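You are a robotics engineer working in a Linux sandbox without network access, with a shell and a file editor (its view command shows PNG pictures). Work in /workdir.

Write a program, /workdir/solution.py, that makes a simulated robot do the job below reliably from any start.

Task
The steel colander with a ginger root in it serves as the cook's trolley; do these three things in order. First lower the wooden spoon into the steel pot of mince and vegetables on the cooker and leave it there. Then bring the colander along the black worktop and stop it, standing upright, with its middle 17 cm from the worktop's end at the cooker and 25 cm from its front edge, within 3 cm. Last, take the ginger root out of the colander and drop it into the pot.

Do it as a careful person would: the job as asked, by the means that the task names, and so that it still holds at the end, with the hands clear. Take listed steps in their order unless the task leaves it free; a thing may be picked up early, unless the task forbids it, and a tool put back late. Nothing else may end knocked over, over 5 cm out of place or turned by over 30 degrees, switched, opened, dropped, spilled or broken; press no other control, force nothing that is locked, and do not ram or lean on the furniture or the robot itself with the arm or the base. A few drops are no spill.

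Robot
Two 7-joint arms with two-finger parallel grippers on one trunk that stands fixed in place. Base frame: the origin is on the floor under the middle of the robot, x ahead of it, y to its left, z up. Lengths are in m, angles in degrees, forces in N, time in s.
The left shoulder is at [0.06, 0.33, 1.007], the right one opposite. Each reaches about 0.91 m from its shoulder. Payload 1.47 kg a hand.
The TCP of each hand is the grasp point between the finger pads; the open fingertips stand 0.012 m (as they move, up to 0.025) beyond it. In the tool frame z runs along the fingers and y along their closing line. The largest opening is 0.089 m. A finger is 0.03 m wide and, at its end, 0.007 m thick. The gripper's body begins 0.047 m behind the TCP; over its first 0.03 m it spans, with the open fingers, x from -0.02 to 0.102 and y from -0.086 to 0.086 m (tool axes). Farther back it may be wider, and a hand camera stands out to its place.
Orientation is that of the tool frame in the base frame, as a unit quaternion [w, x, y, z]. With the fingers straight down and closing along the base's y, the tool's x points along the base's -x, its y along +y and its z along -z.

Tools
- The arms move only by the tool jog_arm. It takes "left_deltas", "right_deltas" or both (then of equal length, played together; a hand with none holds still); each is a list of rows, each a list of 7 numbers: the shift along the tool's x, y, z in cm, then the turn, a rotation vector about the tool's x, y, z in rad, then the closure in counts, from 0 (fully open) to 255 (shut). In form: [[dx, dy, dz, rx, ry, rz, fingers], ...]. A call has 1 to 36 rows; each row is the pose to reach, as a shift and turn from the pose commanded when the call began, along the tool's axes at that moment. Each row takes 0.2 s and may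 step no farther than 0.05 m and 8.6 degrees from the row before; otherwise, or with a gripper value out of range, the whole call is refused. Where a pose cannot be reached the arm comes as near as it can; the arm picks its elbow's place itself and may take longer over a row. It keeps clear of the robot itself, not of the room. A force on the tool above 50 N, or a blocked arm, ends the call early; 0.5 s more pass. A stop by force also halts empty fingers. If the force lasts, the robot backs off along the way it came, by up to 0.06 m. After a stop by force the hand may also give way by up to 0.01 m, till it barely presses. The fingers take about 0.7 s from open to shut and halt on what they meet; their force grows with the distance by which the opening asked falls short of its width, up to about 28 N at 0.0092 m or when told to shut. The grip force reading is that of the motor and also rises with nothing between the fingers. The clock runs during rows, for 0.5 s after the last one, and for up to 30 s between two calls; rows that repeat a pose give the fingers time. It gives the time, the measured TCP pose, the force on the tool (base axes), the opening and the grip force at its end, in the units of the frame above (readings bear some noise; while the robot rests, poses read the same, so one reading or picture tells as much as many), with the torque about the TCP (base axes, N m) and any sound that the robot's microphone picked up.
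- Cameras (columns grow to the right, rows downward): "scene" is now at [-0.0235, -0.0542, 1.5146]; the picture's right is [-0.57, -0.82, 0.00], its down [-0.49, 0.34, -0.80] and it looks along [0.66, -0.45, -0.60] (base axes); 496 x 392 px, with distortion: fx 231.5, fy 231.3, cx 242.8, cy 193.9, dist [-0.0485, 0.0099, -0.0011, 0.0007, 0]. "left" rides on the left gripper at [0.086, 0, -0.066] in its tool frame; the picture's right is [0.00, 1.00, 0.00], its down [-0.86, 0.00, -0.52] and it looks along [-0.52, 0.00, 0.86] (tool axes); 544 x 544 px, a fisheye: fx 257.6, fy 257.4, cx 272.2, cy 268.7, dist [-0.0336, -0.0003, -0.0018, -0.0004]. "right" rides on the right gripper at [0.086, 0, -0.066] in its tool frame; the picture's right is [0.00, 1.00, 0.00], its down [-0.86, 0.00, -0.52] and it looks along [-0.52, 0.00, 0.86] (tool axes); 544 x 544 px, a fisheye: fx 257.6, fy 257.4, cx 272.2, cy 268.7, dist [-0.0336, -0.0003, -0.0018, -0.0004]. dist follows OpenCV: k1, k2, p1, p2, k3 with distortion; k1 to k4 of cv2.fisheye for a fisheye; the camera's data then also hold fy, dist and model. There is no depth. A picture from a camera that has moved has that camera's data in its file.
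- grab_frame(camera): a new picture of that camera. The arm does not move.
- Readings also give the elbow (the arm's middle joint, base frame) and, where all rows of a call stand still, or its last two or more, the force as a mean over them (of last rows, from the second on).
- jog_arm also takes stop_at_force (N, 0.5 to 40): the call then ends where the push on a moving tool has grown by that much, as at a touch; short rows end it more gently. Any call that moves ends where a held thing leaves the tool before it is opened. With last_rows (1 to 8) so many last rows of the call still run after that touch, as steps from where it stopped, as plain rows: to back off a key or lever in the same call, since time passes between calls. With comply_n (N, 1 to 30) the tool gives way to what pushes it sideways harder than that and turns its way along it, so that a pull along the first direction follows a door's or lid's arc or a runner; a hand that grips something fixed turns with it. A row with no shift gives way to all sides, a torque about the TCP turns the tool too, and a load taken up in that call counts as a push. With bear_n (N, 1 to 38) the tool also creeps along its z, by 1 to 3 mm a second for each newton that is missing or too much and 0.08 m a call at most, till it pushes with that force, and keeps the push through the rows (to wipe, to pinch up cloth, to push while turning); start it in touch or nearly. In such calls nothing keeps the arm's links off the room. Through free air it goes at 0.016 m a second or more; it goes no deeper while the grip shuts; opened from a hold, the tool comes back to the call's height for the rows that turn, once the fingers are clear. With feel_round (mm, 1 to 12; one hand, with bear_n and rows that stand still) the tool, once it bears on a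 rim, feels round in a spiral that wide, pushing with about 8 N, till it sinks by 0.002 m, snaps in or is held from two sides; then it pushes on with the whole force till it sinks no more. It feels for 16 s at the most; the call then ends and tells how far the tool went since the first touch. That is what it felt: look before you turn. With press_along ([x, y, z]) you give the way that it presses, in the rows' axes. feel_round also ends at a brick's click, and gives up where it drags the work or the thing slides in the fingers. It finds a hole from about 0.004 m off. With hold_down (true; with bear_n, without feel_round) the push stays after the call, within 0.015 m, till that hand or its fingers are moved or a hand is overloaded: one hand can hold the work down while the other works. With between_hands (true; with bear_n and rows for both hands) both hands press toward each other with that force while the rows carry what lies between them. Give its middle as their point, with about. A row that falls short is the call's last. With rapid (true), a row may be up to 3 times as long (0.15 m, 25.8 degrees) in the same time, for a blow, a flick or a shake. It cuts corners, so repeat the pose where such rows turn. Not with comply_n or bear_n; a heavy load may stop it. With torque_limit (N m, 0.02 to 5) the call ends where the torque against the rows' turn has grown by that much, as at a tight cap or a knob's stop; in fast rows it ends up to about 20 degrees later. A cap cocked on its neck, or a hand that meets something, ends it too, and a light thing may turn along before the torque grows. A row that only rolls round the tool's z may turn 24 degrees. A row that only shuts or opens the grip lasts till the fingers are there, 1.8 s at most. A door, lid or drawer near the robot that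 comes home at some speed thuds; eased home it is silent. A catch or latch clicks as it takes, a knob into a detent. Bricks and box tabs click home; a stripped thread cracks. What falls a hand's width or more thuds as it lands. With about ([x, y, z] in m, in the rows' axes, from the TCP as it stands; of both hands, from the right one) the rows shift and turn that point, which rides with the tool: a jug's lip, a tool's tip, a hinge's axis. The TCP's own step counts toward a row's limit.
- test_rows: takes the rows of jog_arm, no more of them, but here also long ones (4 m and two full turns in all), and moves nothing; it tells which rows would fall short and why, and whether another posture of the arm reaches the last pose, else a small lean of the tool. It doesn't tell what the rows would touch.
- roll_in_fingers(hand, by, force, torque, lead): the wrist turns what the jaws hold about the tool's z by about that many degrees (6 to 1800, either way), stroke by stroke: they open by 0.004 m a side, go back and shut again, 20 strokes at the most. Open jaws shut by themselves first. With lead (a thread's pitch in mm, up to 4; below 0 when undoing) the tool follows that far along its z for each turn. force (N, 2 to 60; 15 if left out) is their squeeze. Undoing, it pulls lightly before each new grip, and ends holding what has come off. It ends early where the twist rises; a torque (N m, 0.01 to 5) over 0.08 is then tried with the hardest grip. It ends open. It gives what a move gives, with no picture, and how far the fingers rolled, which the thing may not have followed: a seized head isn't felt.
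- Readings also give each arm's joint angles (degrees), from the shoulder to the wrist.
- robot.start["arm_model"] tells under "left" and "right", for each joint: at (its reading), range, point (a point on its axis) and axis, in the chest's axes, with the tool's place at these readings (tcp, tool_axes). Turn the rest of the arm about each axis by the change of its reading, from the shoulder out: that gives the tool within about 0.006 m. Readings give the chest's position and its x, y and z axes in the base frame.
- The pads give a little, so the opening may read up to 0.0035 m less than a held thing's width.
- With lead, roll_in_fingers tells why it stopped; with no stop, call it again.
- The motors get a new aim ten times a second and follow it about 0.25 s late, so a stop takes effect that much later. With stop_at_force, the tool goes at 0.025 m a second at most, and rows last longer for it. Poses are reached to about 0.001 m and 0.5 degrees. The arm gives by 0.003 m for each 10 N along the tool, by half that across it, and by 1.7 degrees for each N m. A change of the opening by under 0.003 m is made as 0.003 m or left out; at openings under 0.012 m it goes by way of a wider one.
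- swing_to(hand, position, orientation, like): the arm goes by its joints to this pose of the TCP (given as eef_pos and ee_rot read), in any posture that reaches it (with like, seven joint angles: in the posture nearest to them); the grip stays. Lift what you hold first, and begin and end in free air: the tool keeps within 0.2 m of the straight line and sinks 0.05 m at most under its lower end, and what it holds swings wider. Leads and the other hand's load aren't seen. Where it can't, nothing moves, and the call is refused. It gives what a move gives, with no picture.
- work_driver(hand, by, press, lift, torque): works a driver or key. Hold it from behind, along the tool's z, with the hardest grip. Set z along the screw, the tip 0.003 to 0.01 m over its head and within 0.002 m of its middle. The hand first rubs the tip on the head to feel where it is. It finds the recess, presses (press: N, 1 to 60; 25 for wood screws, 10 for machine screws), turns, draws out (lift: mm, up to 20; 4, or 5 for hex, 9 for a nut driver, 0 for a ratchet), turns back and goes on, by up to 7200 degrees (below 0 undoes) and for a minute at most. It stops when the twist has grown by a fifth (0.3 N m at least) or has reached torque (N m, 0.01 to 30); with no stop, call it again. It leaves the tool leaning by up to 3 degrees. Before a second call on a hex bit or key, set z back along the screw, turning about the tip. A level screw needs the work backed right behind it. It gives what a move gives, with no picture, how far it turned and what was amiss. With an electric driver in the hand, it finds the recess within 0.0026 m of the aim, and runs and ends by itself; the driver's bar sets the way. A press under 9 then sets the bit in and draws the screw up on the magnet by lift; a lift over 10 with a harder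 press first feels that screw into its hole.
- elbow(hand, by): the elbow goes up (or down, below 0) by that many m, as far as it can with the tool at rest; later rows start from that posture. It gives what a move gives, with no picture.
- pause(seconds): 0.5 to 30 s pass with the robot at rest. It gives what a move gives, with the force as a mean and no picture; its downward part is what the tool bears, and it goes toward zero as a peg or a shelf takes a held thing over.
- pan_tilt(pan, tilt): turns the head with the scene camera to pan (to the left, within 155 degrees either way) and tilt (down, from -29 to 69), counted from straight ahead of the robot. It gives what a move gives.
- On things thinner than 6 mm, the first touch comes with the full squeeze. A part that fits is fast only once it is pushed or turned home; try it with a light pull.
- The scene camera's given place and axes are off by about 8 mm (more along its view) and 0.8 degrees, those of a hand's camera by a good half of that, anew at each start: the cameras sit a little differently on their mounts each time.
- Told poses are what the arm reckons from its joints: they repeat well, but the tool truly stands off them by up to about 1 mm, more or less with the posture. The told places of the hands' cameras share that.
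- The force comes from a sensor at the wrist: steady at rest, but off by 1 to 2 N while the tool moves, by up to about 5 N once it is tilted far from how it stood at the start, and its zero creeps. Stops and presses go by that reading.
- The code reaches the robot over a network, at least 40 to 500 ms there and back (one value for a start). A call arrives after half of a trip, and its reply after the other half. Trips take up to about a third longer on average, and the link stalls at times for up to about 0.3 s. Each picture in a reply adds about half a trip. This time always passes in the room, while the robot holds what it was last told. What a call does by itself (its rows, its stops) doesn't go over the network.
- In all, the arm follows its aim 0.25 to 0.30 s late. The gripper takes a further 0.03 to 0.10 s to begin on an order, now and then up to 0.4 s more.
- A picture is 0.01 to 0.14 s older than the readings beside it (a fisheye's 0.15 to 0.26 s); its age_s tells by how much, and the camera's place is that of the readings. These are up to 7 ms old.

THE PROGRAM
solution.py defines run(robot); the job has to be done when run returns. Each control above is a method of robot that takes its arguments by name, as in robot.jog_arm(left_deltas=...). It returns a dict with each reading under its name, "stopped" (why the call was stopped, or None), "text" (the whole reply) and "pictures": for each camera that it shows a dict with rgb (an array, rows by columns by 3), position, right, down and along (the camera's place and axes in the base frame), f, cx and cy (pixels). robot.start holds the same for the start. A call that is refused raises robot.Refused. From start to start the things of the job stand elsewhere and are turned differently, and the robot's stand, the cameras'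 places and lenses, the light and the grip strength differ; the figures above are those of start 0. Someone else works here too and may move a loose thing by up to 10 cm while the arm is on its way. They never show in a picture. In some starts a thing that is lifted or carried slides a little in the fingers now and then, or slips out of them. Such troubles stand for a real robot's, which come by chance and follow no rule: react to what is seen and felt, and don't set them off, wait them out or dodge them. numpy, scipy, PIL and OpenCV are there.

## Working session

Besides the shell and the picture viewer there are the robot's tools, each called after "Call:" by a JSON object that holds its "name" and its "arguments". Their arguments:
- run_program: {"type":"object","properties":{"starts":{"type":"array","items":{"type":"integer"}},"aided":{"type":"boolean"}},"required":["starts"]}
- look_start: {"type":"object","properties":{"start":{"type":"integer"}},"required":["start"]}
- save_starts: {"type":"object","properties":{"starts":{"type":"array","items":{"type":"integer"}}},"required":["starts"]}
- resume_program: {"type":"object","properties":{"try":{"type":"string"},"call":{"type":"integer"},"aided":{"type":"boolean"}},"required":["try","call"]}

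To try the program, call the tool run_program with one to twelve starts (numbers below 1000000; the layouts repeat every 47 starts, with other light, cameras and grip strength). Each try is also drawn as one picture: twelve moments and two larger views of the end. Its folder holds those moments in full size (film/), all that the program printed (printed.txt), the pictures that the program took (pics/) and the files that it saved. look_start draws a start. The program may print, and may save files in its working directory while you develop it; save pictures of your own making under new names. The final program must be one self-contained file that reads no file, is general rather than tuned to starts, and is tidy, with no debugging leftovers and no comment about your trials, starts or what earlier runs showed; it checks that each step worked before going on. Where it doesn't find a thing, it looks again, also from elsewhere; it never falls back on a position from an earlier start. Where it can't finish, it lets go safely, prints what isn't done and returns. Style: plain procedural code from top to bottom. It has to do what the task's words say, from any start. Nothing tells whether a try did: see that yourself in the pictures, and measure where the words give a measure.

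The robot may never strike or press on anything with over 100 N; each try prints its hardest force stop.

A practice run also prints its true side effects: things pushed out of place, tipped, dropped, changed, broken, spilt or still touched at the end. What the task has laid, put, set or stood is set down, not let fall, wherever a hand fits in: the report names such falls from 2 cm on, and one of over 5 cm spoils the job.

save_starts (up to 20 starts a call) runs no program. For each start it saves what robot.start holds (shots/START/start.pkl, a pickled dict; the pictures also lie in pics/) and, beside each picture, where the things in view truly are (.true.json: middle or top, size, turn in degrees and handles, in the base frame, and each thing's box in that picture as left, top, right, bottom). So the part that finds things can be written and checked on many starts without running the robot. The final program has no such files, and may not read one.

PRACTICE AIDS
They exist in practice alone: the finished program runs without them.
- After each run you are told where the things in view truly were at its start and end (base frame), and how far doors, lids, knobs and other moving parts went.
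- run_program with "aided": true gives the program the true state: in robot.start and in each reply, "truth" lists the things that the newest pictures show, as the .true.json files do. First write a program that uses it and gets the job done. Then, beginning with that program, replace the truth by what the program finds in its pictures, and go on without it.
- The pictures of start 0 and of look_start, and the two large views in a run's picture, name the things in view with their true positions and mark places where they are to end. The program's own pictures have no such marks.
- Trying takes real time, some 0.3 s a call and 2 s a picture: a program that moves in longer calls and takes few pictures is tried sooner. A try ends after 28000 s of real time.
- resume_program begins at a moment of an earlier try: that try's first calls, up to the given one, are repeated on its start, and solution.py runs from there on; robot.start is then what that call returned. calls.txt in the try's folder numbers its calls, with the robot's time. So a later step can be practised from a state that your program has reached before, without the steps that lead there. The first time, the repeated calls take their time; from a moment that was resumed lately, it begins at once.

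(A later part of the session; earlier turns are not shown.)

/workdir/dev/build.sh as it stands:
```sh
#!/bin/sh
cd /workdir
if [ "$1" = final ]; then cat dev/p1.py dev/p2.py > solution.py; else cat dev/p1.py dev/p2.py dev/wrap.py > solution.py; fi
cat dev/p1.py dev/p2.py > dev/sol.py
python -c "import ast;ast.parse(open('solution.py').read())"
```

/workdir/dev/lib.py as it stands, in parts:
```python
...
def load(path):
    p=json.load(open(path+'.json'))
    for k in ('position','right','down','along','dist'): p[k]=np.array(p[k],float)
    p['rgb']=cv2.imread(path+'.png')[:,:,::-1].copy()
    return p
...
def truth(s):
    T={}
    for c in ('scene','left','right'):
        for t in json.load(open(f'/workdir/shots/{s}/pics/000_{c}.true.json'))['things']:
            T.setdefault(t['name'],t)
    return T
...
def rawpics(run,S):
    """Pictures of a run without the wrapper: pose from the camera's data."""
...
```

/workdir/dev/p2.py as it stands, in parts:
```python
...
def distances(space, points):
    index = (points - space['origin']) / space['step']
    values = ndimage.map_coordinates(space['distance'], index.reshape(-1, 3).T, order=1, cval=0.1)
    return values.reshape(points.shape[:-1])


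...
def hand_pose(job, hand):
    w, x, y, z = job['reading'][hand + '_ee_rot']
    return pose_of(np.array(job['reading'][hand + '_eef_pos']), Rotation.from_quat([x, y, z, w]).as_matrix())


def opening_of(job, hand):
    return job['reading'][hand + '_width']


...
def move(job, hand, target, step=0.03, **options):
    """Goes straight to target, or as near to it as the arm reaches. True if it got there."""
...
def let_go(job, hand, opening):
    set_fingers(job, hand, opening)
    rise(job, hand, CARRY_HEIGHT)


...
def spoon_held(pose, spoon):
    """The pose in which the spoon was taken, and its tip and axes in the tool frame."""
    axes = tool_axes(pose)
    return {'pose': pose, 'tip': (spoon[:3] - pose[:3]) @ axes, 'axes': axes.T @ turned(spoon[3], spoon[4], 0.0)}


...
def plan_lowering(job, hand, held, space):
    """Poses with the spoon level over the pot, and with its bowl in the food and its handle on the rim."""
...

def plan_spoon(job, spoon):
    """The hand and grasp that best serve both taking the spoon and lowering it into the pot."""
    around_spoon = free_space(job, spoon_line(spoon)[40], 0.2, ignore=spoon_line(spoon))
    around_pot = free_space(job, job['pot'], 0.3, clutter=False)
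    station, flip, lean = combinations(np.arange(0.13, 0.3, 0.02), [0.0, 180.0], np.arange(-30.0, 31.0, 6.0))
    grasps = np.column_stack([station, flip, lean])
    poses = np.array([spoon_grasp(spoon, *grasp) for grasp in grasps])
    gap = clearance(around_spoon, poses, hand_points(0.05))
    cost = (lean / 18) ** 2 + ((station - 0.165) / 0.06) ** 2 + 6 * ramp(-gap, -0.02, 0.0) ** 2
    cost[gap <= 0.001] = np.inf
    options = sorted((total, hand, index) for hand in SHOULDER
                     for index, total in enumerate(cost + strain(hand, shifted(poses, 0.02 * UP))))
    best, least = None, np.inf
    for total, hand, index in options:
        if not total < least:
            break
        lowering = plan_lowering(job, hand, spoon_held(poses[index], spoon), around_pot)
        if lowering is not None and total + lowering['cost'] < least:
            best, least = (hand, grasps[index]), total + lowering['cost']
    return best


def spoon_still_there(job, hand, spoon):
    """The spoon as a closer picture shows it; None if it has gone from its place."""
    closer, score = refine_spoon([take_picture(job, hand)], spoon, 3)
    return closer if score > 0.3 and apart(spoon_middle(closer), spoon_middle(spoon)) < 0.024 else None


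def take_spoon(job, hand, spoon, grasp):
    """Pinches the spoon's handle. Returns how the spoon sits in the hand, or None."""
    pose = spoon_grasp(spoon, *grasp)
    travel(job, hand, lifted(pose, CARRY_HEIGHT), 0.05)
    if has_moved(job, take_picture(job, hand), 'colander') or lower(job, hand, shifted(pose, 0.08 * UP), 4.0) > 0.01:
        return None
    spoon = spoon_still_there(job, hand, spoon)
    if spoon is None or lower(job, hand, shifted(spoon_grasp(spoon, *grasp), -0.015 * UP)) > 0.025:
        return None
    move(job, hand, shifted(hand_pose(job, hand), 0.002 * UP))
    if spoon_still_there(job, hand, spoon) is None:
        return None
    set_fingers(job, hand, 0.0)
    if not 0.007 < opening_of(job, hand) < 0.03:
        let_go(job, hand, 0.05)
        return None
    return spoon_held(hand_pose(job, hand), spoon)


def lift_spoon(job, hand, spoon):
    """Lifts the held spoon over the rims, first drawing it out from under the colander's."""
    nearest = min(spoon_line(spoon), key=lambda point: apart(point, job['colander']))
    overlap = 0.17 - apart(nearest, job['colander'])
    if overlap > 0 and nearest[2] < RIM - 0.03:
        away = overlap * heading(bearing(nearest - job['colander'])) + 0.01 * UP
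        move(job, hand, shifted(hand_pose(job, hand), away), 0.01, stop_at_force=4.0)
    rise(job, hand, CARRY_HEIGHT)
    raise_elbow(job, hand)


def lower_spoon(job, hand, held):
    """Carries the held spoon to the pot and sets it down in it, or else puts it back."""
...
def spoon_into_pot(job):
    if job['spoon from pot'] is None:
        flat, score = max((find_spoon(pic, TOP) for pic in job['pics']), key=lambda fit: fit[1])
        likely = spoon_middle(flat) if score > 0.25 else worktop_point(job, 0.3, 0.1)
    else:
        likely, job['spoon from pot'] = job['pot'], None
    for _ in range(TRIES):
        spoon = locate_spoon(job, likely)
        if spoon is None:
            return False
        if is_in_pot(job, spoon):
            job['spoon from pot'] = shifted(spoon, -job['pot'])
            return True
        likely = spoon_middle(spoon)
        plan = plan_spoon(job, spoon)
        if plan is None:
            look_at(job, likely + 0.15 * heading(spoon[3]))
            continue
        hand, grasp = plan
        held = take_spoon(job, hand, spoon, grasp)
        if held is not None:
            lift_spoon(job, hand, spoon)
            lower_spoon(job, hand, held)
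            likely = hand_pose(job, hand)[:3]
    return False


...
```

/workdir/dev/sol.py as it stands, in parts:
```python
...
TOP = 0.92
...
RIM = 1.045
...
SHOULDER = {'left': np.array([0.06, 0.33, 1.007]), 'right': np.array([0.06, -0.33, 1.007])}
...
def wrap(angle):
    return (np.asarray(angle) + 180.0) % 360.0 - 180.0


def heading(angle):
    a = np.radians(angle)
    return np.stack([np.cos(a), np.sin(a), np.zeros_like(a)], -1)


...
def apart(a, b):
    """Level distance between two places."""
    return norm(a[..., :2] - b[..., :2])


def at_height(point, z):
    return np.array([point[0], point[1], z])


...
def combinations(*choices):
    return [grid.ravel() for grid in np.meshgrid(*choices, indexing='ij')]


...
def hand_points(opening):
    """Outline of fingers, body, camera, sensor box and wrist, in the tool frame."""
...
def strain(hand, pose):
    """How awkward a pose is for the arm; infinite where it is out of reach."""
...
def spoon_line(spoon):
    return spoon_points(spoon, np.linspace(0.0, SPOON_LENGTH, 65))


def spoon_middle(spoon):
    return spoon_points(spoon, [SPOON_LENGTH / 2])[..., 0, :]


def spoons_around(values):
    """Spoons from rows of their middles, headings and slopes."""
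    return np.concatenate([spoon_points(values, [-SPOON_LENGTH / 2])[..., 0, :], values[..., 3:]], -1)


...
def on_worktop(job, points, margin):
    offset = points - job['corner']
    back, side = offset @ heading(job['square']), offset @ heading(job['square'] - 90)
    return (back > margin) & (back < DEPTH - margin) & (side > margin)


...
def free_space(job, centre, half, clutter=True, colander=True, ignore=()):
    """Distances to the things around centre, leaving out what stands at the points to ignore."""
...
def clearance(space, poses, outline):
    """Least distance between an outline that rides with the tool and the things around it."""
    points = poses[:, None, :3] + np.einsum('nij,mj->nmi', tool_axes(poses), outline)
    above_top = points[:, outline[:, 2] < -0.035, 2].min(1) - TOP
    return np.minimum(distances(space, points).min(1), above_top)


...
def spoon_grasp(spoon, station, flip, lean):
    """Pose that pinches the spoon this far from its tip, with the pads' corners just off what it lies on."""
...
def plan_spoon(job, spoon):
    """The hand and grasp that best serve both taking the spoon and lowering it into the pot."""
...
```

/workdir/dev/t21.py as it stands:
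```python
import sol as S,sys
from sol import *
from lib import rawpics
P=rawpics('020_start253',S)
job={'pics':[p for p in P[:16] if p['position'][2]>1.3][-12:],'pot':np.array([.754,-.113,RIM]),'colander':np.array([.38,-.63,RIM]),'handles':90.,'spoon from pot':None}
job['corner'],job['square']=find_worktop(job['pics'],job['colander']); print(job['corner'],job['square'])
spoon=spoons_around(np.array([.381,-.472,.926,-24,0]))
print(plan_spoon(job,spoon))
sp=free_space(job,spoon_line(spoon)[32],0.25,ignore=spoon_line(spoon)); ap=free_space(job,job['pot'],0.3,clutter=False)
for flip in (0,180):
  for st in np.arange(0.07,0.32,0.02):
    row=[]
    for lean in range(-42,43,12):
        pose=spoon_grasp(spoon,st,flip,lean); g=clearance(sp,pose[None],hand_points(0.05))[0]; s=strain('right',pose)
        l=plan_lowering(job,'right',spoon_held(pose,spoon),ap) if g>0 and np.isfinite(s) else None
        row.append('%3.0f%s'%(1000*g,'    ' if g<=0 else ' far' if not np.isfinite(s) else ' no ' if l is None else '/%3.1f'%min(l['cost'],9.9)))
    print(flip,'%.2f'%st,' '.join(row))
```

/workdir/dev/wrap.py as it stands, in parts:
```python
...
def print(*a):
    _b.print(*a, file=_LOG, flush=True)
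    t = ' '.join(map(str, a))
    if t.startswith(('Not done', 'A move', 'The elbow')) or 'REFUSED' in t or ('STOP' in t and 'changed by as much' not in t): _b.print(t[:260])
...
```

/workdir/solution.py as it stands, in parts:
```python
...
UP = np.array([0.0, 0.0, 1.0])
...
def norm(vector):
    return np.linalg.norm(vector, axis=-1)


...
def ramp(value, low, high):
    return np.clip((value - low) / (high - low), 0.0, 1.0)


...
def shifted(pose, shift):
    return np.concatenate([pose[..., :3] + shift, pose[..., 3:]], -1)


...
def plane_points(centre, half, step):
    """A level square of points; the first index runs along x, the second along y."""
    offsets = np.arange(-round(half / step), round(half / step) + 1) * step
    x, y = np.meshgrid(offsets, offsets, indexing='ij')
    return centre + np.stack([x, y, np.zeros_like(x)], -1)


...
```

```bash
cd /workdir/dev; cat > scen.py <<'EOF'
"""Synthetic shoved-spoon scenes, with the clutter of one run moved to each layout."""
import sol as S, numpy as np
from sol import *
from lib import rawpics,truth
P0=[p for p in rawpics('020_start253',S)[:6] if p['position'][2]>1.3]
C0=np.array([.38,-.63,RIM]); OLD=spoon_line(spoons_around(np.array([.378,-.389,.926,-19,0])))
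_fs=S.free_space; _ch=S.clutter_heights
def clutter_heights(job,ground):
    h=_ch(job,ground)
    for p in OLD+job['off']: h[apart(ground,p)<0.035]=TOP
    return h
S.clutter_heights=clutter_heights
def scenes(n,seed=0,near=0.2):
    rng=np.random.default_rng(seed); T=[truth(s) for s in range(47)]; out=0; tot=0
    while out<n:
        s=rng.integers(47); t=T[s]
        if 'wooden spoon' not in t or 'colander' not in t: continue
        c=at_height(t['colander']['centre'],RIM); off=c-C0
        job={'pics':[dict(p,position=p['position']+off) for p in P0],'pot':np.array([.754,-.113,RIM])+off,'colander':c,'handles':90.,'spoon from pot':None,'off':off,'corner':np.array([.23,-.30,TOP])+off,'square':0.}
        m=np.array(t['wooden spoon']['centre'])+rng.uniform(0.04,0.1)*heading(rng.uniform(0,360))
        spoon=spoons_around(np.r_[m,t['wooden spoon']['yaw']+180+rng.uniform(-10,10),0])
        d=apart(spoon_line(spoon),c).min()
        if d<0.085 or not on_worktop(job,m,0.02): continue
        tot+=1
        if d>near: continue
        out+=1; yield s,job,spoon,d,tot
EOF
cat > t22.py <<'EOF'
from scen import *
import collections
R=collections.Counter()
for s,job,spoon,d,tot in scenes(60):
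    plan=S.plan_spoon(job,spoon)
    if plan is not None: R['direct']+=1; continue
    sp=S.free_space(job,spoon_middle(spoon),0.3,ignore=spoon_line(spoon))
    st,fl,le=combinations(np.arange(0.03,0.315,0.02),[0.,180.],np.arange(-42,43,6.))
    poses=np.array([spoon_grasp(spoon,*g) for g in zip(st,fl,le)])
    gap=np.where(st>0.08,clearance(sp,poses,hand_points(0.05)),clearance(sp,poses,hand_points(0.066)))
    ok=np.isfinite(np.minimum(*[strain(h,poses) for h in SHOULDER]))
    b=lambda m: 1000*gap[m&ok].max() if (m&ok).any() else -99
    print(s,'d %.3f'%d,'hd %.0f'%wrap(spoon[3]),'bowl %.0f neck %.0f mid %.0f end %.0f'%(b(st<0.08),b((st>.08)&(st<.12)),b((st>.12)&(st<.3)),b(st>.3)),'| lean<=30: bowl %.0f neck %.0f end %.0f'%(b((st<0.08)&(abs(le)<31)),b((st>.08)&(st<.12)&(abs(le)<31)),b((st>.3)&(abs(le)<31))))
print(R,tot)
EOF
time python t22.py
```

```text
Counter({'direct': 60}) 206
real	1m11.362s
user	1m9.815s
sys	0m1.665s
```

```bash
cd /workdir/dev; sed -i 's/scenes(60)/scenes(50,near=0.165)/' t22.py; time python t22.py
```

```text
43 d 0.152 hd -163 bowl 67 neck 31 mid 3 end 11 | lean<=30: bowl 67 neck 31 end 8
Counter({'direct': 49}) 519
real	0m58.506s
user	0m57.482s
sys	0m1.182s
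```

```bash
cd /workdir/dev; cat > t23.py <<'EOF'
from scen import *
for s,job,spoon,d,tot in scenes(24,1,near=0.15):
    plan=S.plan_spoon(job,spoon); line=spoon_line(spoon); k=apart(line,job['colander']).argmin()
    g=None
    if plan is not None:
        sp=S.free_space(job,line[40],0.2,ignore=line); g=1000*clearance(sp,spoon_grasp(spoon,*plan[1])[None],hand_points(0.05))[0]
    print(s,'d %.3f at %.2f hd %.0f'%(d,k*0.318/64,wrap(spoon[3])),np.round(spoon_middle(spoon)-job['colander'],2)[:2],plan and np.round(plan[1],2),g and round(g))
print(tot)
EOF
time python t23.py
```

```text
36 d 0.137 at 0.31 hd -152 [0.07 0.19] [1.3e-01 1.8e+02 0.0e+00] 26
42 d 0.140 at 0.14 hd 178 [-0.01  0.14] [  0.27 180.    30.  ] 22
26 d 0.142 at 0.32 hd -156 [0.2  0.19] [1.7e-01 1.8e+02 0.0e+00] 70
36 d 0.110 at 0.32 hd -151 [0.09 0.17] [1.3e-01 1.8e+02 0.0e+00] 28
45 d 0.141 at 0.16 hd -179 [-0.    0.14] [0.29 0.   0.  ] 15
26 d 0.108 at 0.32 hd -159 [0.15 0.16] [1.7e-01 1.8e+02 0.0e+00] 34
21 d 0.148 at 0.17 hd -5 [0.   0.15] [ 0.29  0.   -6.  ] 18
46 d 0.150 at 0.26 hd -172 [0.08 0.16] [ 1.3e-01  1.8e+02 -6.0e+00] 20
1 d 0.127 at 0.00 hd 27 [0.09 0.19] [0.17 0.   0.  ] 21
33 d 0.121 at 0.32 hd -100 [0.14 0.2 ] [0.15 0.   0.  ] 36
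26 d 0.133 at 0.32 hd -162 [0.21 0.17] [1.7e-01 1.8e+02 0.0e+00] 70
26 d 0.138 at 0.32 hd -158 [0.2  0.19] [1.7e-01 1.8e+02 0.0e+00] 70
21 d 0.138 at 0.15 hd -2 [0.02 0.14] [  0.27   0.   -12.  ] 14
36 d 0.125 at 0.32 hd -152 [0.08 0.19] [1.3e-01 1.8e+02 0.0e+00] 29
46 d 0.147 at 0.32 hd -166 [0.15 0.18] [1.5e-01 1.8e+02 0.0e+00] 65
19 d 0.134 at 0.12 hd 6 [0.02 0.14] [0.27 0.   0.  ] 22
1 d 0.146 at 0.04 hd 19 [0.07 0.18] [  0.19   0.   -12.  ] 24
34 d 0.146 at 0.00 hd 16 [0.22 0.17] [0.15 0.   0.  ] 70
36 d 0.131 at 0.32 hd -145 [0.09 0.22] [1.5e-01 1.8e+02 0.0e+00] 33
36 d 0.121 at 0.32 hd -157 [0.14 0.18] [1.7e-01 1.8e+02 0.0e+00] 42
23 d 0.141 at 0.18 hd 7 [-0.04  0.14] [  0.29   0.   -24.  ] 13
36 d 0.145 at 0.32 hd -143 [0.06 0.23] [1.7e-01 1.8e+02 0.0e+00] 18
26 d 0.139 at 0.32 hd -167 [0.18 0.17] [1.7e-01 1.8e+02 0.0e+00] 58
1 d 0.133 at 0.00 hd 28 [0.13 0.21] [0.15 0.   0.  ] 42
499
real	0m31.215s
user	0m30.441s
sys	0m0.948s
```

```bash
cd /workdir/dev; python - <<'EOF'
s=open('p2.py').read()
def rep(a,b,n=1):
    global s
    assert s.count(a)==n,(a,s.count(a)); s=s.replace(a,b)
a=s[s.index("def plan_spoon("):s.index("def spoon_still_there")]
b='''def plan_spoon(job, spoon):
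    """The best hand and grasp for the spoon, and whether it can be lowered into the pot that way; or None."""
    around_spoon = free_space(job, spoon_middle(spoon), 0.26, ignore=spoon_line(spoon))
    around_pot = free_space(job, job['pot'], 0.3, clutter=False)
    station, flip, lean = combinations(np.arange(0.07, 0.32, 0.02), [0.0, 180.0], np.arange(-42.0, 43.0, 6.0))
    by_handle = (station > 0.12) & (station < 0.3) & (np.abs(lean) <= 30)
    grasps = np.column_stack([station, flip, lean])
    poses = np.array([spoon_grasp(spoon, *grasp) for grasp in grasps])
    gap = clearance(around_spoon, poses, hand_points(0.05))
    cost = (lean / 18) ** 2 + ((station - 0.165) / 0.06) ** 2 + 6 * ramp(-gap, -0.02, 0.0) ** 2
    cost[gap <= 0.001] = np.inf
    options = sorted((total, hand, index) for hand in SHOULDER
                     for index, total in enumerate(cost + strain(hand, shifted(poses, 0.02 * UP))))
    best, least = None, np.inf
    for total, hand, index in options:
        if not total < least:
            break
        lowering = plan_lowering(job, hand, spoon_held(poses[index], spoon), around_pot) if by_handle[index] else None
        total += 100 if lowering is None else lowering['cost']
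        if total < least:
            best, least = (hand, grasps[index], lowering is not None), total
    return best


'''
rep(a,b)
rep("if not 0.007 < opening_of(job, hand) < 0.03:","if not 0.007 < opening_of(job, hand) < 0.045:")
rep('''def lift_spoon(job, hand, spoon):''','''def draw_spoon_clear(job, hand, spoon):
    """Draws the held spoon over the worktop to where the hand has more room, and lets go."""
    line, shifts = spoon_line(spoon), plane_points(np.zeros(3), 0.12, 0.02).reshape(-1, 3)
    space = free_space(job, spoon_middle(spoon), 0.35, ignore=line)
    room = np.minimum(distances(space, line + shifts[:, None]), 0.1)
    gain = room.min(1) + room[:, 24:44].min(1) - 0.4 * norm(shifts)
    gain[~on_worktop(job, spoon_middle(spoon) + shifts, 0.06)] = -np.inf
    move(job, hand, shifted(hand_pose(job, hand), shifts[gain.argmax()] + 0.003 * UP), 0.01, stop_at_force=4.0)
    let_go(job, hand, 0.05)


def lift_spoon(job, hand, spoon):''')
rep('''        hand, grasp = plan
        held = take_spoon(job, hand, spoon, grasp)
        if held is not None:
            lift_spoon(job, hand, spoon)
            lower_spoon(job, hand, held)
            likely = hand_pose(job, hand)[:3]
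''','''        hand, grasp, suits_pot = plan
        held = take_spoon(job, hand, spoon, grasp)
        if held is None:
            continue
        if suits_pot:
            lift_spoon(job, hand, spoon)
            lower_spoon(job, hand, held)
        else:
            draw_spoon_clear(job, hand, spoon)
        likely = hand_pose(job, hand)[:3]
''')
open('p2.py','w').write(s)
EOF
sh build.sh; cp /workdir/solution.py /workdir/dev/wrapped.py; python - <<'EOF'
import sys; sys.path.insert(0,'/workdir/dev')
exec(open('/workdir/dev/t21.py').read().split("sp=free_space")[0])
EOF
```

```text
[ 0.22401447 -0.29994024  0.92      ] 0.0
('right', array([ 0.07,  0.  , 30.  ]), False)
```

Call:
{"name": "run_program", "arguments": {"starts": [253,268,271], "aided": true}}

```text
start 253: the program ran to its end; ended at 426 s after 176 calls; force stops 0; side effects: none; picture: runs/021_start253/film.png
truly, at the start (base frame, m): wooden spoon middle [0.378, -0.389, 0.926], turned 161.0 degrees; steel pot middle [0.754, -0.113, 0.991], turned -150.0 degrees; colander middle [0.38, -0.63, 0.982], turned -90.0 degrees; ginger root middle [0.47, -0.63, 0.934], turned -90.0 degrees; medium burner cap middle [0.492, -0.119, 0.919], turned -90.0 degrees; pan support middle [0.614, -0.122, 0.918], turned -90.0 degrees; small burner cap middle [0.492, 0.167, 0.919], turned -90.0 degrees; back right burner knob middle [0.323, -0.145, 0.828], turned to 0.0 degrees (shut 0.0, open 170.0); oven temperature knob middle [0.323, 0.068, 0.828], turned to 0.0 degrees (shut 0.0, open 270.0); front right burner knob middle [0.323, -0.22, 0.828], turned to 0.0 degrees (shut 0.0, open 170.0); pan support middle [0.615, 0.165, 0.918], turned -90.0 degrees
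truly, at the end (base frame, m): wooden spoon middle [0.754, -0.187, 1.029], turned 111.0 degrees; steel pot middle [0.754, -0.113, 0.991], turned -150.0 degrees; colander middle [0.472, -0.469, 0.982], turned -90.0 degrees; black worktop top [0.59, -1.11, 0.92], turned -90.0 degrees; ginger root middle [0.783, -0.072, 0.987], turned 33.0 degrees
truly, parts that move: back right burner knob turns from 0 (shut) to 170 (open) degrees: 0 at the start, 0 to 0 on the way, 0 at the end; oven temperature knob turns from 0 (shut) to 270 (open) degrees: 0 at the start, 0 to 0 on the way, 0 at the end; front right burner knob turns from 0 (shut) to 170 (open) degrees: 0 at the start, 0 to 0 on the way, 0 at the end; back left burner knob turns from 0 (shut) to 170 (open) degrees: 0 at the start, 0 to 0 on the way, 0 at the end

start 268: the program ran to its end; ended at 503 s after 193 calls; force stops 0; side effects: none; picture: runs/021_start268/film.png
truly, at the start (base frame, m): wooden spoon middle [0.564, -0.456, 0.926], turned 84.0 degrees; steel pot middle [0.754, -0.113, 0.991], turned -150.0 degrees; colander middle [0.38, -0.63, 0.982], turned -90.0 degrees; black worktop top [0.59, -1.11, 0.92], turned -90.0 degrees; ginger root middle [0.47, -0.63, 0.934], turned -90.0 degrees; medium burner cap middle [0.492, -0.119, 0.919], turned -90.0 degrees; back right burner knob middle [0.323, -0.145, 0.828], turned to 0.0 degrees (shut 0.0, open 170.0); small burner cap middle [0.492, 0.167, 0.919], turned -90.0 degrees; oven temperature knob middle [0.323, 0.068, 0.828], turned to 0.0 degrees (shut 0.0, open 270.0); pan support middle [0.615, -0.122, 0.918], turned -90.0 degrees; front right burner knob middle [0.323, -0.22, 0.828], turned to 0.0 degrees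 (shut 0.0, open 170.0)
truly, at the end (base frame, m): wooden spoon middle [0.757, -0.186, 1.028], turned 112.0 degrees; steel pot middle [0.754, -0.113, 0.991], turned -150.0 degrees; colander middle [0.475, -0.465, 0.982], turned -91.0 degrees; black worktop top [0.59, -1.11, 0.92], turned -90.0 degrees; ginger root middle [0.805, -0.077, 0.989], turned -36.0 degrees
truly, parts that move: back right burner knob turns from 0 (shut) to 170 (open) degrees: 0 at the start, 0 to 0 on the way, 0 at the end; oven temperature knob turns from 0 (shut) to 270 (open) degrees: 0 at the start, 0 to 0 on the way, 0 at the end; front right burner knob turns from 0 (shut) to 170 (open) degrees: 0 at the start, 0 to 0 on the way, 0 at the end; back left burner knob turns from 0 (shut) to 170 (open) degrees: 0 at the start, 0 to 0 on the way, 0 at the end; socket switch turns from -7 (shut) to 7 (open) degrees: -7 at the start, -7 to -7 on the way, -7 at the end; top drawer slides from 0 (shut) to 475 (open) mm: 0 at the start, 0 to 0 on the way, 0 at the end; second socket switch turns from -7 (shut) to 7 (open) degrees: 7 at the start, 7 to 7 on the way, 7 at the end; second drawer slides from 0 (shut) to 475 (open) mm: 0 at the start, 0 to 0 on the way, 0 at the end
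#116 t305 rise<take_ginger<move_ginger r [0.487, -0.542, 1.04] [-90, 0, 0] J[-22, 0, -5, 106, 0, 75, 64] el1.30 F[-0.9, 0.4, -0.3] w0.0072 STOP stopped in row 5 (right hand): the held thing left the tool; the commanded pose is now the measured one
#144 t376 lower<set_in_colander<move_ginger r [0.346, -0.757, 1.053] [-90, 6, 0] J[-31, 3, -25, 101, -2, 72, 36] el1.30 F[-0.6, 0.6, -0.3] w0.0000 STOP stopped in row 12 (right hand): the held thing left the tool; the commanded pose is now the measured one

start 271: the program ran to its end; ended at 390 s after 152 calls; force stops 0; side effects: none; picture: runs/021_start271/film.png
truly, at the start (base frame, m): wooden spoon middle [0.452, -0.318, 0.926], turned 29.0 degrees; steel pot middle [0.704, -0.063, 0.991], turned -150.0 degrees; colander middle [0.33, -0.58, 0.982], turned -90.0 degrees; black worktop top [0.54, -1.06, 0.92], turned -90.0 degrees; ginger root middle [0.42, -0.58, 0.934], turned -90.0 degrees; medium burner cap middle [0.442, -0.069, 0.919], turned -90.0 degrees; pan support middle [0.565, -0.072, 0.918], turned -90.0 degrees; small burner cap middle [0.442, 0.217, 0.919], turned -90.0 degrees; back right burner knob middle [0.273, -0.095, 0.828], turned to 0.0 degrees (shut 0.0, open 170.0); oven temperature knob middle [0.273, 0.118, 0.828], turned to 0.0 degrees (shut 0.0, open 270.0); front right burner knob middle [0.273, -0.17, 0.828], turned to 0.0 degrees (shut 0.0, open 170.0)
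truly, at the end (base frame, m): wooden spoon middle [0.718, -0.126, 1.026], turned 103.0 degrees; steel pot middle [0.704, -0.063, 0.991], turned -150.0 degrees; colander middle [0.431, -0.421, 0.982], turned -80.0 degrees; black worktop top [0.54, -1.06, 0.92], turned -90.0 degrees; ginger root middle [0.651, -0.073, 0.987], turned -27.0 degrees; jar lid middle [0.505, -0.625, 1.02], turned -130.0 degrees; small burner cap middle [0.442, 0.217, 0.919], turned -90.0 degrees; garlic paste jar middle [0.505, -0.625, 0.971], turned -130.0 degrees
truly, parts that move: back right burner knob turns from 0 (shut) to 170 (open) degrees: 0 at the start, 0 to 0 on the way, 0 at the end; oven temperature knob turns from 0 (shut) to 270 (open) degrees: 0 at the start, 0 to 0 on the way, 0 at the end; front right burner knob turns from 0 (shut) to 170 (open) degrees: 0 at the start, 0 to 0 on the way, 0 at the end; top drawer slides from 0 (shut) to 475 (open) mm: 0 at the start, 0 to 0 on the way, 0 at the end; second drawer slides from 0 (shut) to 475 (open) mm: 0 at the start, 0 to 0 on the way, 0 at the end
```

```bash
cd /workdir; sh dev/build.sh final; cat > dev/brief.py <<'EOF'
import sys,re
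L=open('/workdir/runs/%s/log.txt'%sys.argv[1]).read().split('\n'); a,b=int(sys.argv[2]),int(sys.argv[3]); n=0; last={}
for l in L:
    m=re.match(r'#(\d+)',l)
    if m: n=int(m[1])
    if not a<=n<=b: continue
    t=re.match(r'\s+TRUE (.*?) (\[.*?\]) (\S+) (\S+)',l)
    if t:
        v=eval(t[2])
        if t[1] in last and max(abs(x-y) for x,y in zip(v,last[t[1]]))<0.003: continue
        last[t[1]]=v; print('     T',t[1][:9],t[2],t[3],t[4]); continue
    if m and ('PIC' in l or 'look_at' in l or 'travel<' in l or 'raise_elbow' in l): continue
    if re.match(r'\s+> (find_vessel|find_handles|spot_spoon|triangul|refine|lower |spot_ginger None|off_goal)',l): continue
    l=re.sub(r' J\[.*?\] el\S+','',l); l=re.sub(r' \(\d+\.\ds\)','',l); l=re.sub(r'stopped in row.*?: ','',l)
    print(l[:150])
EOF
python dev/brief.py 021_start253 20 62; python dev/ev2.py 021
```

```text
#22 t60 lower<take_spoon<spoon_into_pot r [0.373, -0.393, 1.029] [-19, 6, 0] F[-0.1, 0.1, 0.4] w0.0502 
  > spoon_still_there [0.215, -0.343, 0.926, -18.755, 0.0]
#24 t64 lower<take_spoon<spoon_into_pot r [0.36, -0.391, 0.944] [-19, 6, 0] F[-0.3, 0.0, 1.0] w0.0502 STOP the force on the tool changed by as much as
     T wooden sp [0.385, -0.462, 0.926] 156.0 0
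#25 t66 take_spoon<spoon_into_pot<take_steps r [0.361, -0.391, 0.945] [-19, 6, 0] F[0.0, 0.1, 0.2] w0.0502 
  > spoon_still_there None
  > locate_spoon [0.24, -0.404, 0.926, -24.117, 0.0]
  > plan_spoon (right, [0.29, 0.0, -30.0], True)
#35 t91 lower<take_spoon<spoon_into_pot r [0.504, -0.522, 1.032] [-24, -30, 0] F[-0.3, -0.3, 0.5] w0.0502 
  > spoon_still_there [0.239, -0.403, 0.926, -24.333, 0.0]
#37 t94 lower<take_spoon<spoon_into_pot r [0.504, -0.522, 1.004] [-25, -30, 0] F[-0.4, -0.3, 0.4] w0.0502 STOP the force on the tool changed by as muc
     T colander [0.379, -0.631, 0.982] -90.0 0
  > locate_spoon [0.232, -0.399, 0.926, -23.828, 0.0]
  > plan_spoon (right, [0.09, 0.0, 30.0], False)
#46 t117 lower<take_spoon<spoon_into_pot r [0.315, -0.436, 1.031] [-24, 30, 0] F[0.2, 0.3, 0.7] w0.0502 
  > spoon_still_there [0.227, -0.4, 0.926, -23.763, 0.0]
#48 t122 lower<take_spoon<spoon_into_pot r [0.311, -0.437, 0.947] [-24, 30, 0] F[-0.1, 0.2, 1.1] w0.0502 STOP the force on the tool changed by as much
#49 t123 take_spoon<spoon_into_pot<take_steps r [0.311, -0.437, 0.949] [-24, 30, 0] F[-0.2, 0.3, 0.7] w0.0502 
  > spoon_still_there None
  > locate_spoon [0.231, -0.398, 0.926, -24.111, 0.0]
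  > plan_spoon (right, [0.09, 0.0, 30.0], False)
#59 t145 lower<take_spoon<spoon_into_pot r [0.314, -0.434, 1.031] [-24, 30, 0] F[-0.1, 0.5, 0.9] w0.0502 
  > spoon_still_there [0.23, -0.4, 0.926, -24.111, 0.0]
#61 t150 lower<take_spoon<spoon_into_pot r [0.313, -0.438, 0.947] [-24, 30, 0] F[-0.1, 0.5, 1.1] w0.0502 STOP the force on the tool changed by as much
#62 t152 take_spoon<spoon_into_pot<take_steps r [0.312, -0.438, 0.949] [-24, 30, 0] F[0.0, 0.4, 0.7] w0.0502 
021_start253 pot moved 0 tilt 1.0 el 1.14 F 4 {'spoon': 5, 'gingerXs': 2, 'gingers': 6, 'slide': 2, 'ginger': 2} spoon drop [0] []
021_start268 pot moved 0 tilt 4.0 el 1.2 F 6 {'spoon': 1, 'gingerXs': 5, 'gingers': 11, 'slide': 4, 'ginger': 4} spoon drop [0] []
021_start271 pot moved 0 tilt 0 el 1.22 F 4 {'spoon': 1, 'gingerXs': 2, 'gingers': 9, 'slide': 3, 'ginger': 3} spoon drop [2] ['#71lower<take_ginger']
```

```bash
cd /workdir; python dev/brief.py 021_start268 50 165 | cut -c1-135
```

```text
#51 t137 lower<slide_colander<load_colander r [0.455, -0.536, 1.053] [-40, 0, 0] F[-0.9, 0.0, -0.1] w0.0500 
#52 t139 set_fingers<slide_colander<load_colander r [0.455, -0.537, 1.054] [-40, 0, 0] F[-0.8, -0.4, 0.1] w0.0136 
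     T colander [0.382, -0.623, 0.982] -92.0 0
     T ginger ro [0.472, -0.629, 0.934] -93.0 0
#53 t149 slide_colander<load_colander<take_steps r [0.415, -0.319, 1.055] [-40, 0, 0] F[0.5, -2.0, 5.3] w0.0136 
     T colander [0.342, -0.407, 0.983] -91.0 1
#54 t152 set_fingers<let_go<slide_colander r [0.414, -0.319, 1.055] [-39, 0, -1] F[-0.4, -0.1, -0.4] w0.0444 
#55 t154 rise<let_go<slide_colander r [0.412, -0.322, 1.158] [-40, 0, 0] F[-0.4, 0.4, 0.0] w0.0444 
  > spot_ginger arr(2183, 3) mean [0.47, -0.629, 0.934]
  > spot_ginger arr(2004, 3) mean [0.472, -0.63, 0.934]
The ginger is not in the colander yet.
  > plan_ginger (right, [0.471, -0.624, 0.943, 285.0, 6.0, 0.0], 0.071)
  > find_ginger arr(1695, 3) mean [0.473, -0.63, 0.934]
#66 t178 lower<take_ginger<move_ginger r [0.471, -0.624, 1.085] [-75, 6, 0] F[-0.3, 0.5, -0.2] w0.0888 
  > find_ginger arr(1622, 3) mean [0.473, -0.63, 0.934]
#68 t180 take_ginger<move_ginger<load_colander r [0.471, -0.625, 1.075] [-75, 6, 0] F[-0.4, 0.5, -0.3] w0.0888 
#69 t186 lower<take_ginger<move_ginger r [0.472, -0.625, 0.943] [-75, 6, 0] F[-0.3, 0.3, -0.3] w0.0888 
     T ginger ro [0.485, -0.542, 0.934] -96.0 0
#70 t188 set_fingers<take_ginger<move_ginger r [0.472, -0.625, 0.946] [-75, 6, 0] F[-2.1, 0.6, 5.6] w0.0000 
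#71 t191 set_fingers<let_go<take_ginger r [0.473, -0.625, 0.946] [-75, 6, 0] F[-0.6, 0.6, -0.3] w0.0888 
#72 t194 rise<let_go<take_ginger r [0.472, -0.624, 1.157] [-75, 6, 0] F[-0.4, 0.1, 0.0] w0.0888 
  > spot_ginger arr(2032, 3) mean [0.482, -0.542, 0.934]
The ginger is not in the colander yet.
  > plan_slide ([0.344, -0.684, 0.92])
  > colander_in_place True
#79 t212 lower<slide_colander<load_colander r [0.27, -0.489, 1.083] [-40, 0, 0] F[-0.6, 0.4, -0.2] w0.0508 
#81 t216 lower<slide_colander<load_colander r [0.27, -0.489, 1.053] [-40, 0, 0] F[-0.8, 0.5, 0.0] w0.0508 
#82 t217 set_fingers<slide_colander<load_colander r [0.27, -0.49, 1.053] [-40, 0, 1] F[0.5, 0.1, 0.0] w0.0136 
#83 t224 slide_colander<load_colander<take_steps r [0.271, -0.63, 1.056] [-40, 0, 0] F[-0.3, 2.7, 5.1] w0.0132 
     T colander [0.343, -0.542, 0.983] -89.0 0
#84 t231 slide_colander<load_colander<take_steps r [0.272, -0.77, 1.055] [-40, 0, 0] F[-0.2, 3.1, 4.7] w0.0136 
     T colander [0.344, -0.684, 0.983] -90.0 0
#85 t233 set_fingers<let_go<slide_colander r [0.271, -0.77, 1.055] [-40, 0, 0] F[-0.8, 0.5, -0.2] w0.0452 
#86 t235 rise<let_go<slide_colander r [0.272, -0.77, 1.157] [-40, 0, -1] F[-0.7, 0.2, -0.7] w0.0452 
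  > spot_ginger arr(2036, 3) mean [0.485, -0.544, 0.934]
The ginger is not in the colander yet.
  > plan_slide ([0.346, -0.76, 0.92])
  > colander_in_place True
#94 t255 lower<slide_colander<load_colander r [0.271, -0.768, 1.083] [-40, 0, 0] F[-0.2, 0.3, 0.1] w0.0504 
#96 t258 lower<slide_colander<load_colander r [0.27, -0.768, 1.053] [-40, 0, 0] F[-0.2, 0.1, 0.1] w0.0504 
#97 t260 set_fingers<slide_colander<load_colander r [0.27, -0.768, 1.054] [-40, 0, 1] F[0.5, -0.7, 0.9] w0.0136 
#98 t264 slide_colander<load_colander<take_steps r [0.273, -0.846, 1.055] [-40, 0, 0] F[-1.1, 2.4, 3.6] w0.0136 
     T colander [0.345, -0.759, 0.983] -88.0 0
#99 t266 set_fingers<let_go<slide_colander r [0.274, -0.847, 1.055] [-40, 0, 0] F[-0.8, 0.2, -0.4] w0.0448 
#100 t268 rise<let_go<slide_colander r [0.276, -0.845, 1.157] [-40, 0, 0] F[-0.9, 0.0, -0.4] w0.0448 
  > spot_ginger arr(1926, 3) mean [0.484, -0.543, 0.934]
The ginger is not in the colander yet.
  > plan_ginger (right, [0.485, -0.543, 0.942, 270.0, 0.0, 0.0], 0.069)
  > find_ginger arr(1670, 3) mean [0.486, -0.542, 0.934]
#111 t293 lower<take_ginger<move_ginger r [0.486, -0.543, 1.085] [-90, 0, 0] F[-0.6, 0.6, -0.4] w0.0888 
  > find_ginger arr(1593, 3) mean [0.487, -0.544, 0.934]
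#113 t295 take_ginger<move_ginger<load_colander r [0.488, -0.544, 1.075] [-90, 0, 0] F[-0.2, 0.2, 0.1] w0.0888 
#114 t301 lower<take_ginger<move_ginger r [0.487, -0.543, 0.942] [-90, 0, 0] F[-0.5, 0.5, -0.1] w0.0888 
#115 t303 set_fingers<take_ginger<move_ginger r [0.487, -0.543, 0.942] [-90, 0, 0] F[-0.5, 0.1, 0.2] w0.0660 
#116 t305 rise<take_ginger<move_ginger r [0.487, -0.542, 1.04] [-90, 0, 0] F[-0.9, 0.4, -0.3] w0.0072 STOP the held thing left the tool
  > pose_in_colander [0.348, -0.753, 0.962, 260.0, 3.0, 0.0]
#117 t308 set_in_colander<move_ginger<load_colander r [0.348, -0.753, 1.16] [-100, 3, 0] F[-0.6, 0.7, -0.3] w0.0000 
  > colander_in_place True
#119 t314 lower<set_in_colander<move_ginger r [0.348, -0.753, 1.053] [-100, 3, 0] F[0.1, 0.4, 0.0] w0.0000 
#120 t319 lower<set_in_colander<move_ginger r [0.348, -0.754, 0.967] [-100, 3, 0] F[-0.7, 0.7, 0.5] w0.0000 STOP the force on the tool 
#121 t321 set_fingers<let_go<move_ginger r [0.348, -0.753, 0.967] [-100, 3, 0] F[-0.2, 0.3, -0.7] w0.0884 
#122 t325 rise<let_go<move_ginger r [0.35, -0.754, 1.16] [-100, 3, 0] F[-1.0, 0.3, -0.1] w0.0884 
  > spot_ginger arr(2023, 3) mean [0.486, -0.544, 0.934]
  > spot_ginger arr(2047, 3) mean [0.485, -0.544, 0.934]
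The ginger is not in the colander yet.
  > plan_ginger (right, [0.485, -0.544, 0.941, 270.0, 0.0, 0.0], 0.070)
  > find_ginger arr(1742, 3) mean [0.486, -0.543, 0.934]
#136 t353 lower<take_ginger<move_ginger r [0.486, -0.544, 1.084] [-90, 0, 0] F[-0.4, 0.4, -0.1] w0.0884 
  > find_ginger arr(1613, 3) mean [0.487, -0.543, 0.934]
#138 t356 take_ginger<move_ginger<load_colander r [0.487, -0.544, 1.075] [-90, 0, 0] F[-0.2, 0.5, -0.2] w0.0884 
#139 t362 lower<take_ginger<move_ginger r [0.488, -0.543, 0.942] [-90, 0, 0] F[-0.5, 0.0, -0.1] w0.0884 
#140 t364 set_fingers<take_ginger<move_ginger r [0.487, -0.544, 0.942] [-90, 0, 0] F[-0.5, -0.1, 0.0] w0.0660 
     T ginger ro [0.488, -0.543, 0.934] -95.0 0
#141 t366 rise<take_ginger<move_ginger r [0.486, -0.544, 1.159] [-90, 0, 0] F[-0.4, 0.1, -1.1] w0.0656 
     T ginger ro [0.486, -0.544, 1.152] -94.0 1
  > pose_in_colander [0.346, -0.758, 0.962, 270.0, 6.0, 0.0]
#142 t370 set_in_colander<move_ginger<load_colander r [0.346, -0.757, 1.16] [-90, 6, 0] F[-0.8, 0.1, -0.6] w0.0656 
     T ginger ro [0.346, -0.758, 1.153] -94.0 6
  > colander_in_place True
#144 t376 lower<set_in_colander<move_ginger r [0.346, -0.757, 1.053] [-90, 6, 0] F[-0.6, 0.6, -0.3] w0.0000 STOP the held thing left th
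     T ginger ro [0.372, -0.771, 0.956] -126.0 0
#145 t378 set_fingers<let_go<put_back r [0.345, -0.757, 1.053] [-90, 6, 0] F[-0.5, 0.1, -0.1] w0.0300 
#146 t380 rise<let_go<put_back r [0.346, -0.756, 1.16] [-90, 6, 0] F[-0.5, 0.0, -0.1] w0.0300 
  > spot_ginger arr(1560, 3) mean [0.371, -0.772, 0.954]
  > plan_slide ([0.368, -0.475, 0.92], [0.482, -0.467, 0.92])
  > colander_in_place True
#155 t400 lower<slide_colander<colander_to_goal r [0.42, -0.667, 1.083] [-40, 0, 0] F[-0.7, 0.1, -0.1] w0.0504 
#157 t403 lower<slide_colander<colander_to_goal r [0.42, -0.667, 1.053] [-40, 0, 0] F[-0.8, 0.3, -0.3] w0.0504 
#158 t405 set_fingers<slide_colander<colander_to_goal r [0.419, -0.667, 1.054] [-40, 0, 0] F[-1.3, -1.4, 1.2] w0.0136 
     T colander [0.347, -0.754, 0.982] -90.0 0
     T ginger ro [0.374, -0.766, 0.956] -127.0 0
#159 t411 slide_colander<colander_to_goal<take_steps r [0.43, -0.527, 1.055] [-40, 0, 0] F[-0.1, -2.1, 3.4] w0.0132 
     T colander [0.359, -0.615, 0.982] -89.0 0
     T ginger ro [0.385, -0.631, 0.956] -125.0 0
#160 t418 slide_colander<colander_to_goal<take_steps r [0.443, -0.388, 1.055] [-40, 0, 0] F[-0.3, -2.6, 5.2] w0.0136 
     T colander [0.37, -0.477, 0.984] -89.0 1
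     T ginger ro [0.395, -0.494, 0.958] -127.0 1
#161 t423 slide_colander<colander_to_goal<take_steps r [0.553, -0.379, 1.053] [-41, 0, 0] F[-3.2, 0.3, 5.3] w0.0140 
     T colander [0.475, -0.466, 0.986] -90.0 4
     T ginger ro [0.498, -0.484, 0.959] -129.0 4
#162 t426 set_fingers<let_go<slide_colander r [0.552, -0.379, 1.054] [-41, 0, -1] F[-0.4, 0.1, -0.2] w0.0448 
     T colander [0.475, -0.465, 0.982] -91.0 0
     T ginger ro [0.498, -0.483, 0.956] -130.0 0
#163 t428 rise<let_go<slide_colander r [0.552, -0.383, 1.157] [-40, 0, 1] F[-0.1, 0.5, -0.3] w0.0448 
```

```bash
cd /workdir; grep -n "refine" runs/021_start253/log.txt | cut -c1-140; python dev/brief.py 021_start253 62 82 | cut -c1-130; python dev/brief.py 021_start271 66 82 | cut -c1-130; cd dev; python - <<'EOF'
import pickle,glob
m=pickle.load(open('/workdir/runs/021_start253/meta.pkl','rb'))
print([(i+3,x['n']) for i,x in enumerate(m) if x['who'].startswith('spoon_still')])
EOF
```

```text
49:  > refine ([0.215, -0.343, 0.926, -18.755, 0.0], 0.677) shift 14
56:  > refine ([0.195, -0.347, 0.926, -18.059, 0.0], 0.025) shift 19
78:  > refine ([0.239, -0.403, 0.926, -24.333, 0.0], 0.581) shift 1
104:  > refine ([0.227, -0.4, 0.926, -23.763, 0.0], 0.591) shift 5
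110:  > refine ([0.255, -0.41, 0.926, -24.558, 0.0], 0.678) shift 29
133:  > refine ([0.23, -0.4, 0.926, -24.111, 0.0], 0.590) shift 3
139:  > refine ([0.243, -0.407, 0.926, -24.005, 0.0], 0.689) shift 14
168:  > refine ([0.299, -0.335, 0.926, -22.454, 0.0], 0.745) shift 3
174:  > refine ([0.291, -0.332, 0.926, -22.648, 0.0], 0.857) shift 9
#62 t152 take_spoon<spoon_into_pot<take_steps r [0.312, -0.438, 0.949] [-24, 30, 0] F[0.0, 0.4, 0.7] w0.0502 
  > spoon_still_there [0.243, -0.407, 0.926, -24.005, 0.0]
#64 t154 set_fingers<take_spoon<spoon_into_pot r [0.312, -0.438, 0.949] [-24, 30, 0] F[0.0, 0.7, 0.9] w0.0281 
     T wooden sp [0.383, -0.467, 0.926] 158.0 3
#65 t160 draw_spoon_clear<spoon_into_pot<take_steps r [0.373, -0.358, 0.952] [-24, 30, 0] F[-0.1, 0.3, 0.4] w0.0281 
     T wooden sp [0.443, -0.386, 0.929] 158.0 3
#66 t161 set_fingers<let_go<draw_spoon_clear r [0.373, -0.358, 0.952] [-24, 30, 0] F[0.1, 0.2, 0.6] w0.0505 
     T wooden sp [0.443, -0.386, 0.926] 158.0 0
#67 t164 rise<let_go<draw_spoon_clear r [0.373, -0.358, 1.16] [-24, 30, 0] F[-0.1, 0.4, 0.7] w0.0505 
  > locate_spoon [0.301, -0.334, 0.926, -22.454, 0.0]
  > plan_spoon (right, [0.15, 0.0, 0.0], True)
#76 t186 lower<take_spoon<spoon_into_pot r [0.439, -0.392, 1.026] [-22, 0, 0] F[-0.2, 0.1, 0.5] w0.0502 
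  > spoon_still_there [0.299, -0.335, 0.926, -22.454, 0.0]
#78 t191 lower<take_spoon<spoon_into_pot r [0.438, -0.392, 0.942] [-22, 0, 0] F[-0.5, 0.1, 1.4] w0.0502 STOP the force on the tool
#79 t192 take_spoon<spoon_into_pot<take_steps r [0.439, -0.392, 0.944] [-22, 0, 0] F[-0.1, -0.1, 0.3] w0.0502 
  > spoon_still_there [0.291, -0.332, 0.926, -22.648, 0.0]
#81 t194 set_fingers<take_spoon<spoon_into_pot r [0.439, -0.392, 0.945] [-22, 0, 0] F[0.2, -0.3, 1.7] w0.0168 
     T wooden sp [0.44, -0.393, 0.926] 158.0 0
#82 t197 rise<lift_spoon<spoon_into_pot r [0.439, -0.392, 1.159] [-22, 0, 0] F[-0.1, -0.1, -0.1] w0.0168 
     T wooden sp [0.44, -0.393, 1.14] 158.0 0
  > find_ginger arr(1685, 3) mean [0.424, -0.585, 0.934]
#68 t177 lower<take_ginger<move_ginger r [0.424, -0.576, 1.086] [-75, 6, 0] F[-0.1, 0.2, -0.1] w0.0883 
     T colander [0.35, -0.399, 0.982] -86.0 0
  > find_ginger arr(1654, 3) mean [0.424, -0.585, 0.934]
#70 t180 take_ginger<move_ginger<load_colander r [0.422, -0.574, 1.075] [-75, 6, 0] F[-0.2, 0.4, -0.4] w0.0883 
#71 t185 lower<take_ginger<move_ginger r [0.422, -0.575, 0.966] [-75, 6, 0] F[0.1, 0.0, 0.7] w0.0883 STOP the force on the tool ch
  > spot_ginger arr(2061, 3) mean [0.427, -0.588, 0.934]
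The ginger is not in the colander yet.
  > plan_slide ([0.316, -0.362, 0.92])
  > colander_in_place True
#78 t208 lower<slide_colander<load_colander r [0.429, -0.314, 1.083] [-40, 0, 0] F[0.1, 0.1, 0.1] w0.0504 
#80 t211 lower<slide_colander<load_colander r [0.428, -0.314, 1.053] [-40, 0, 0] F[0.0, 0.0, -0.3] w0.0504 
#81 t213 set_fingers<slide_colander<load_colander r [0.428, -0.314, 1.054] [-40, 0, -1] F[0.4, 0.7, 1.3] w0.0120 
     T colander [0.359, -0.403, 0.983] -82.0 0
#82 t216 slide_colander<load_colander<take_steps r [0.388, -0.275, 1.054] [-40, 0, 0] F[1.2, -0.7, 3.0] w0.0120 
     T colander [0.321, -0.366, 0.982] -80.0 0
[(10, 23), (11, 26), (15, 36), (19, 47), (20, 50), (24, 60), (25, 63), (29, 77), (30, 80)]
```

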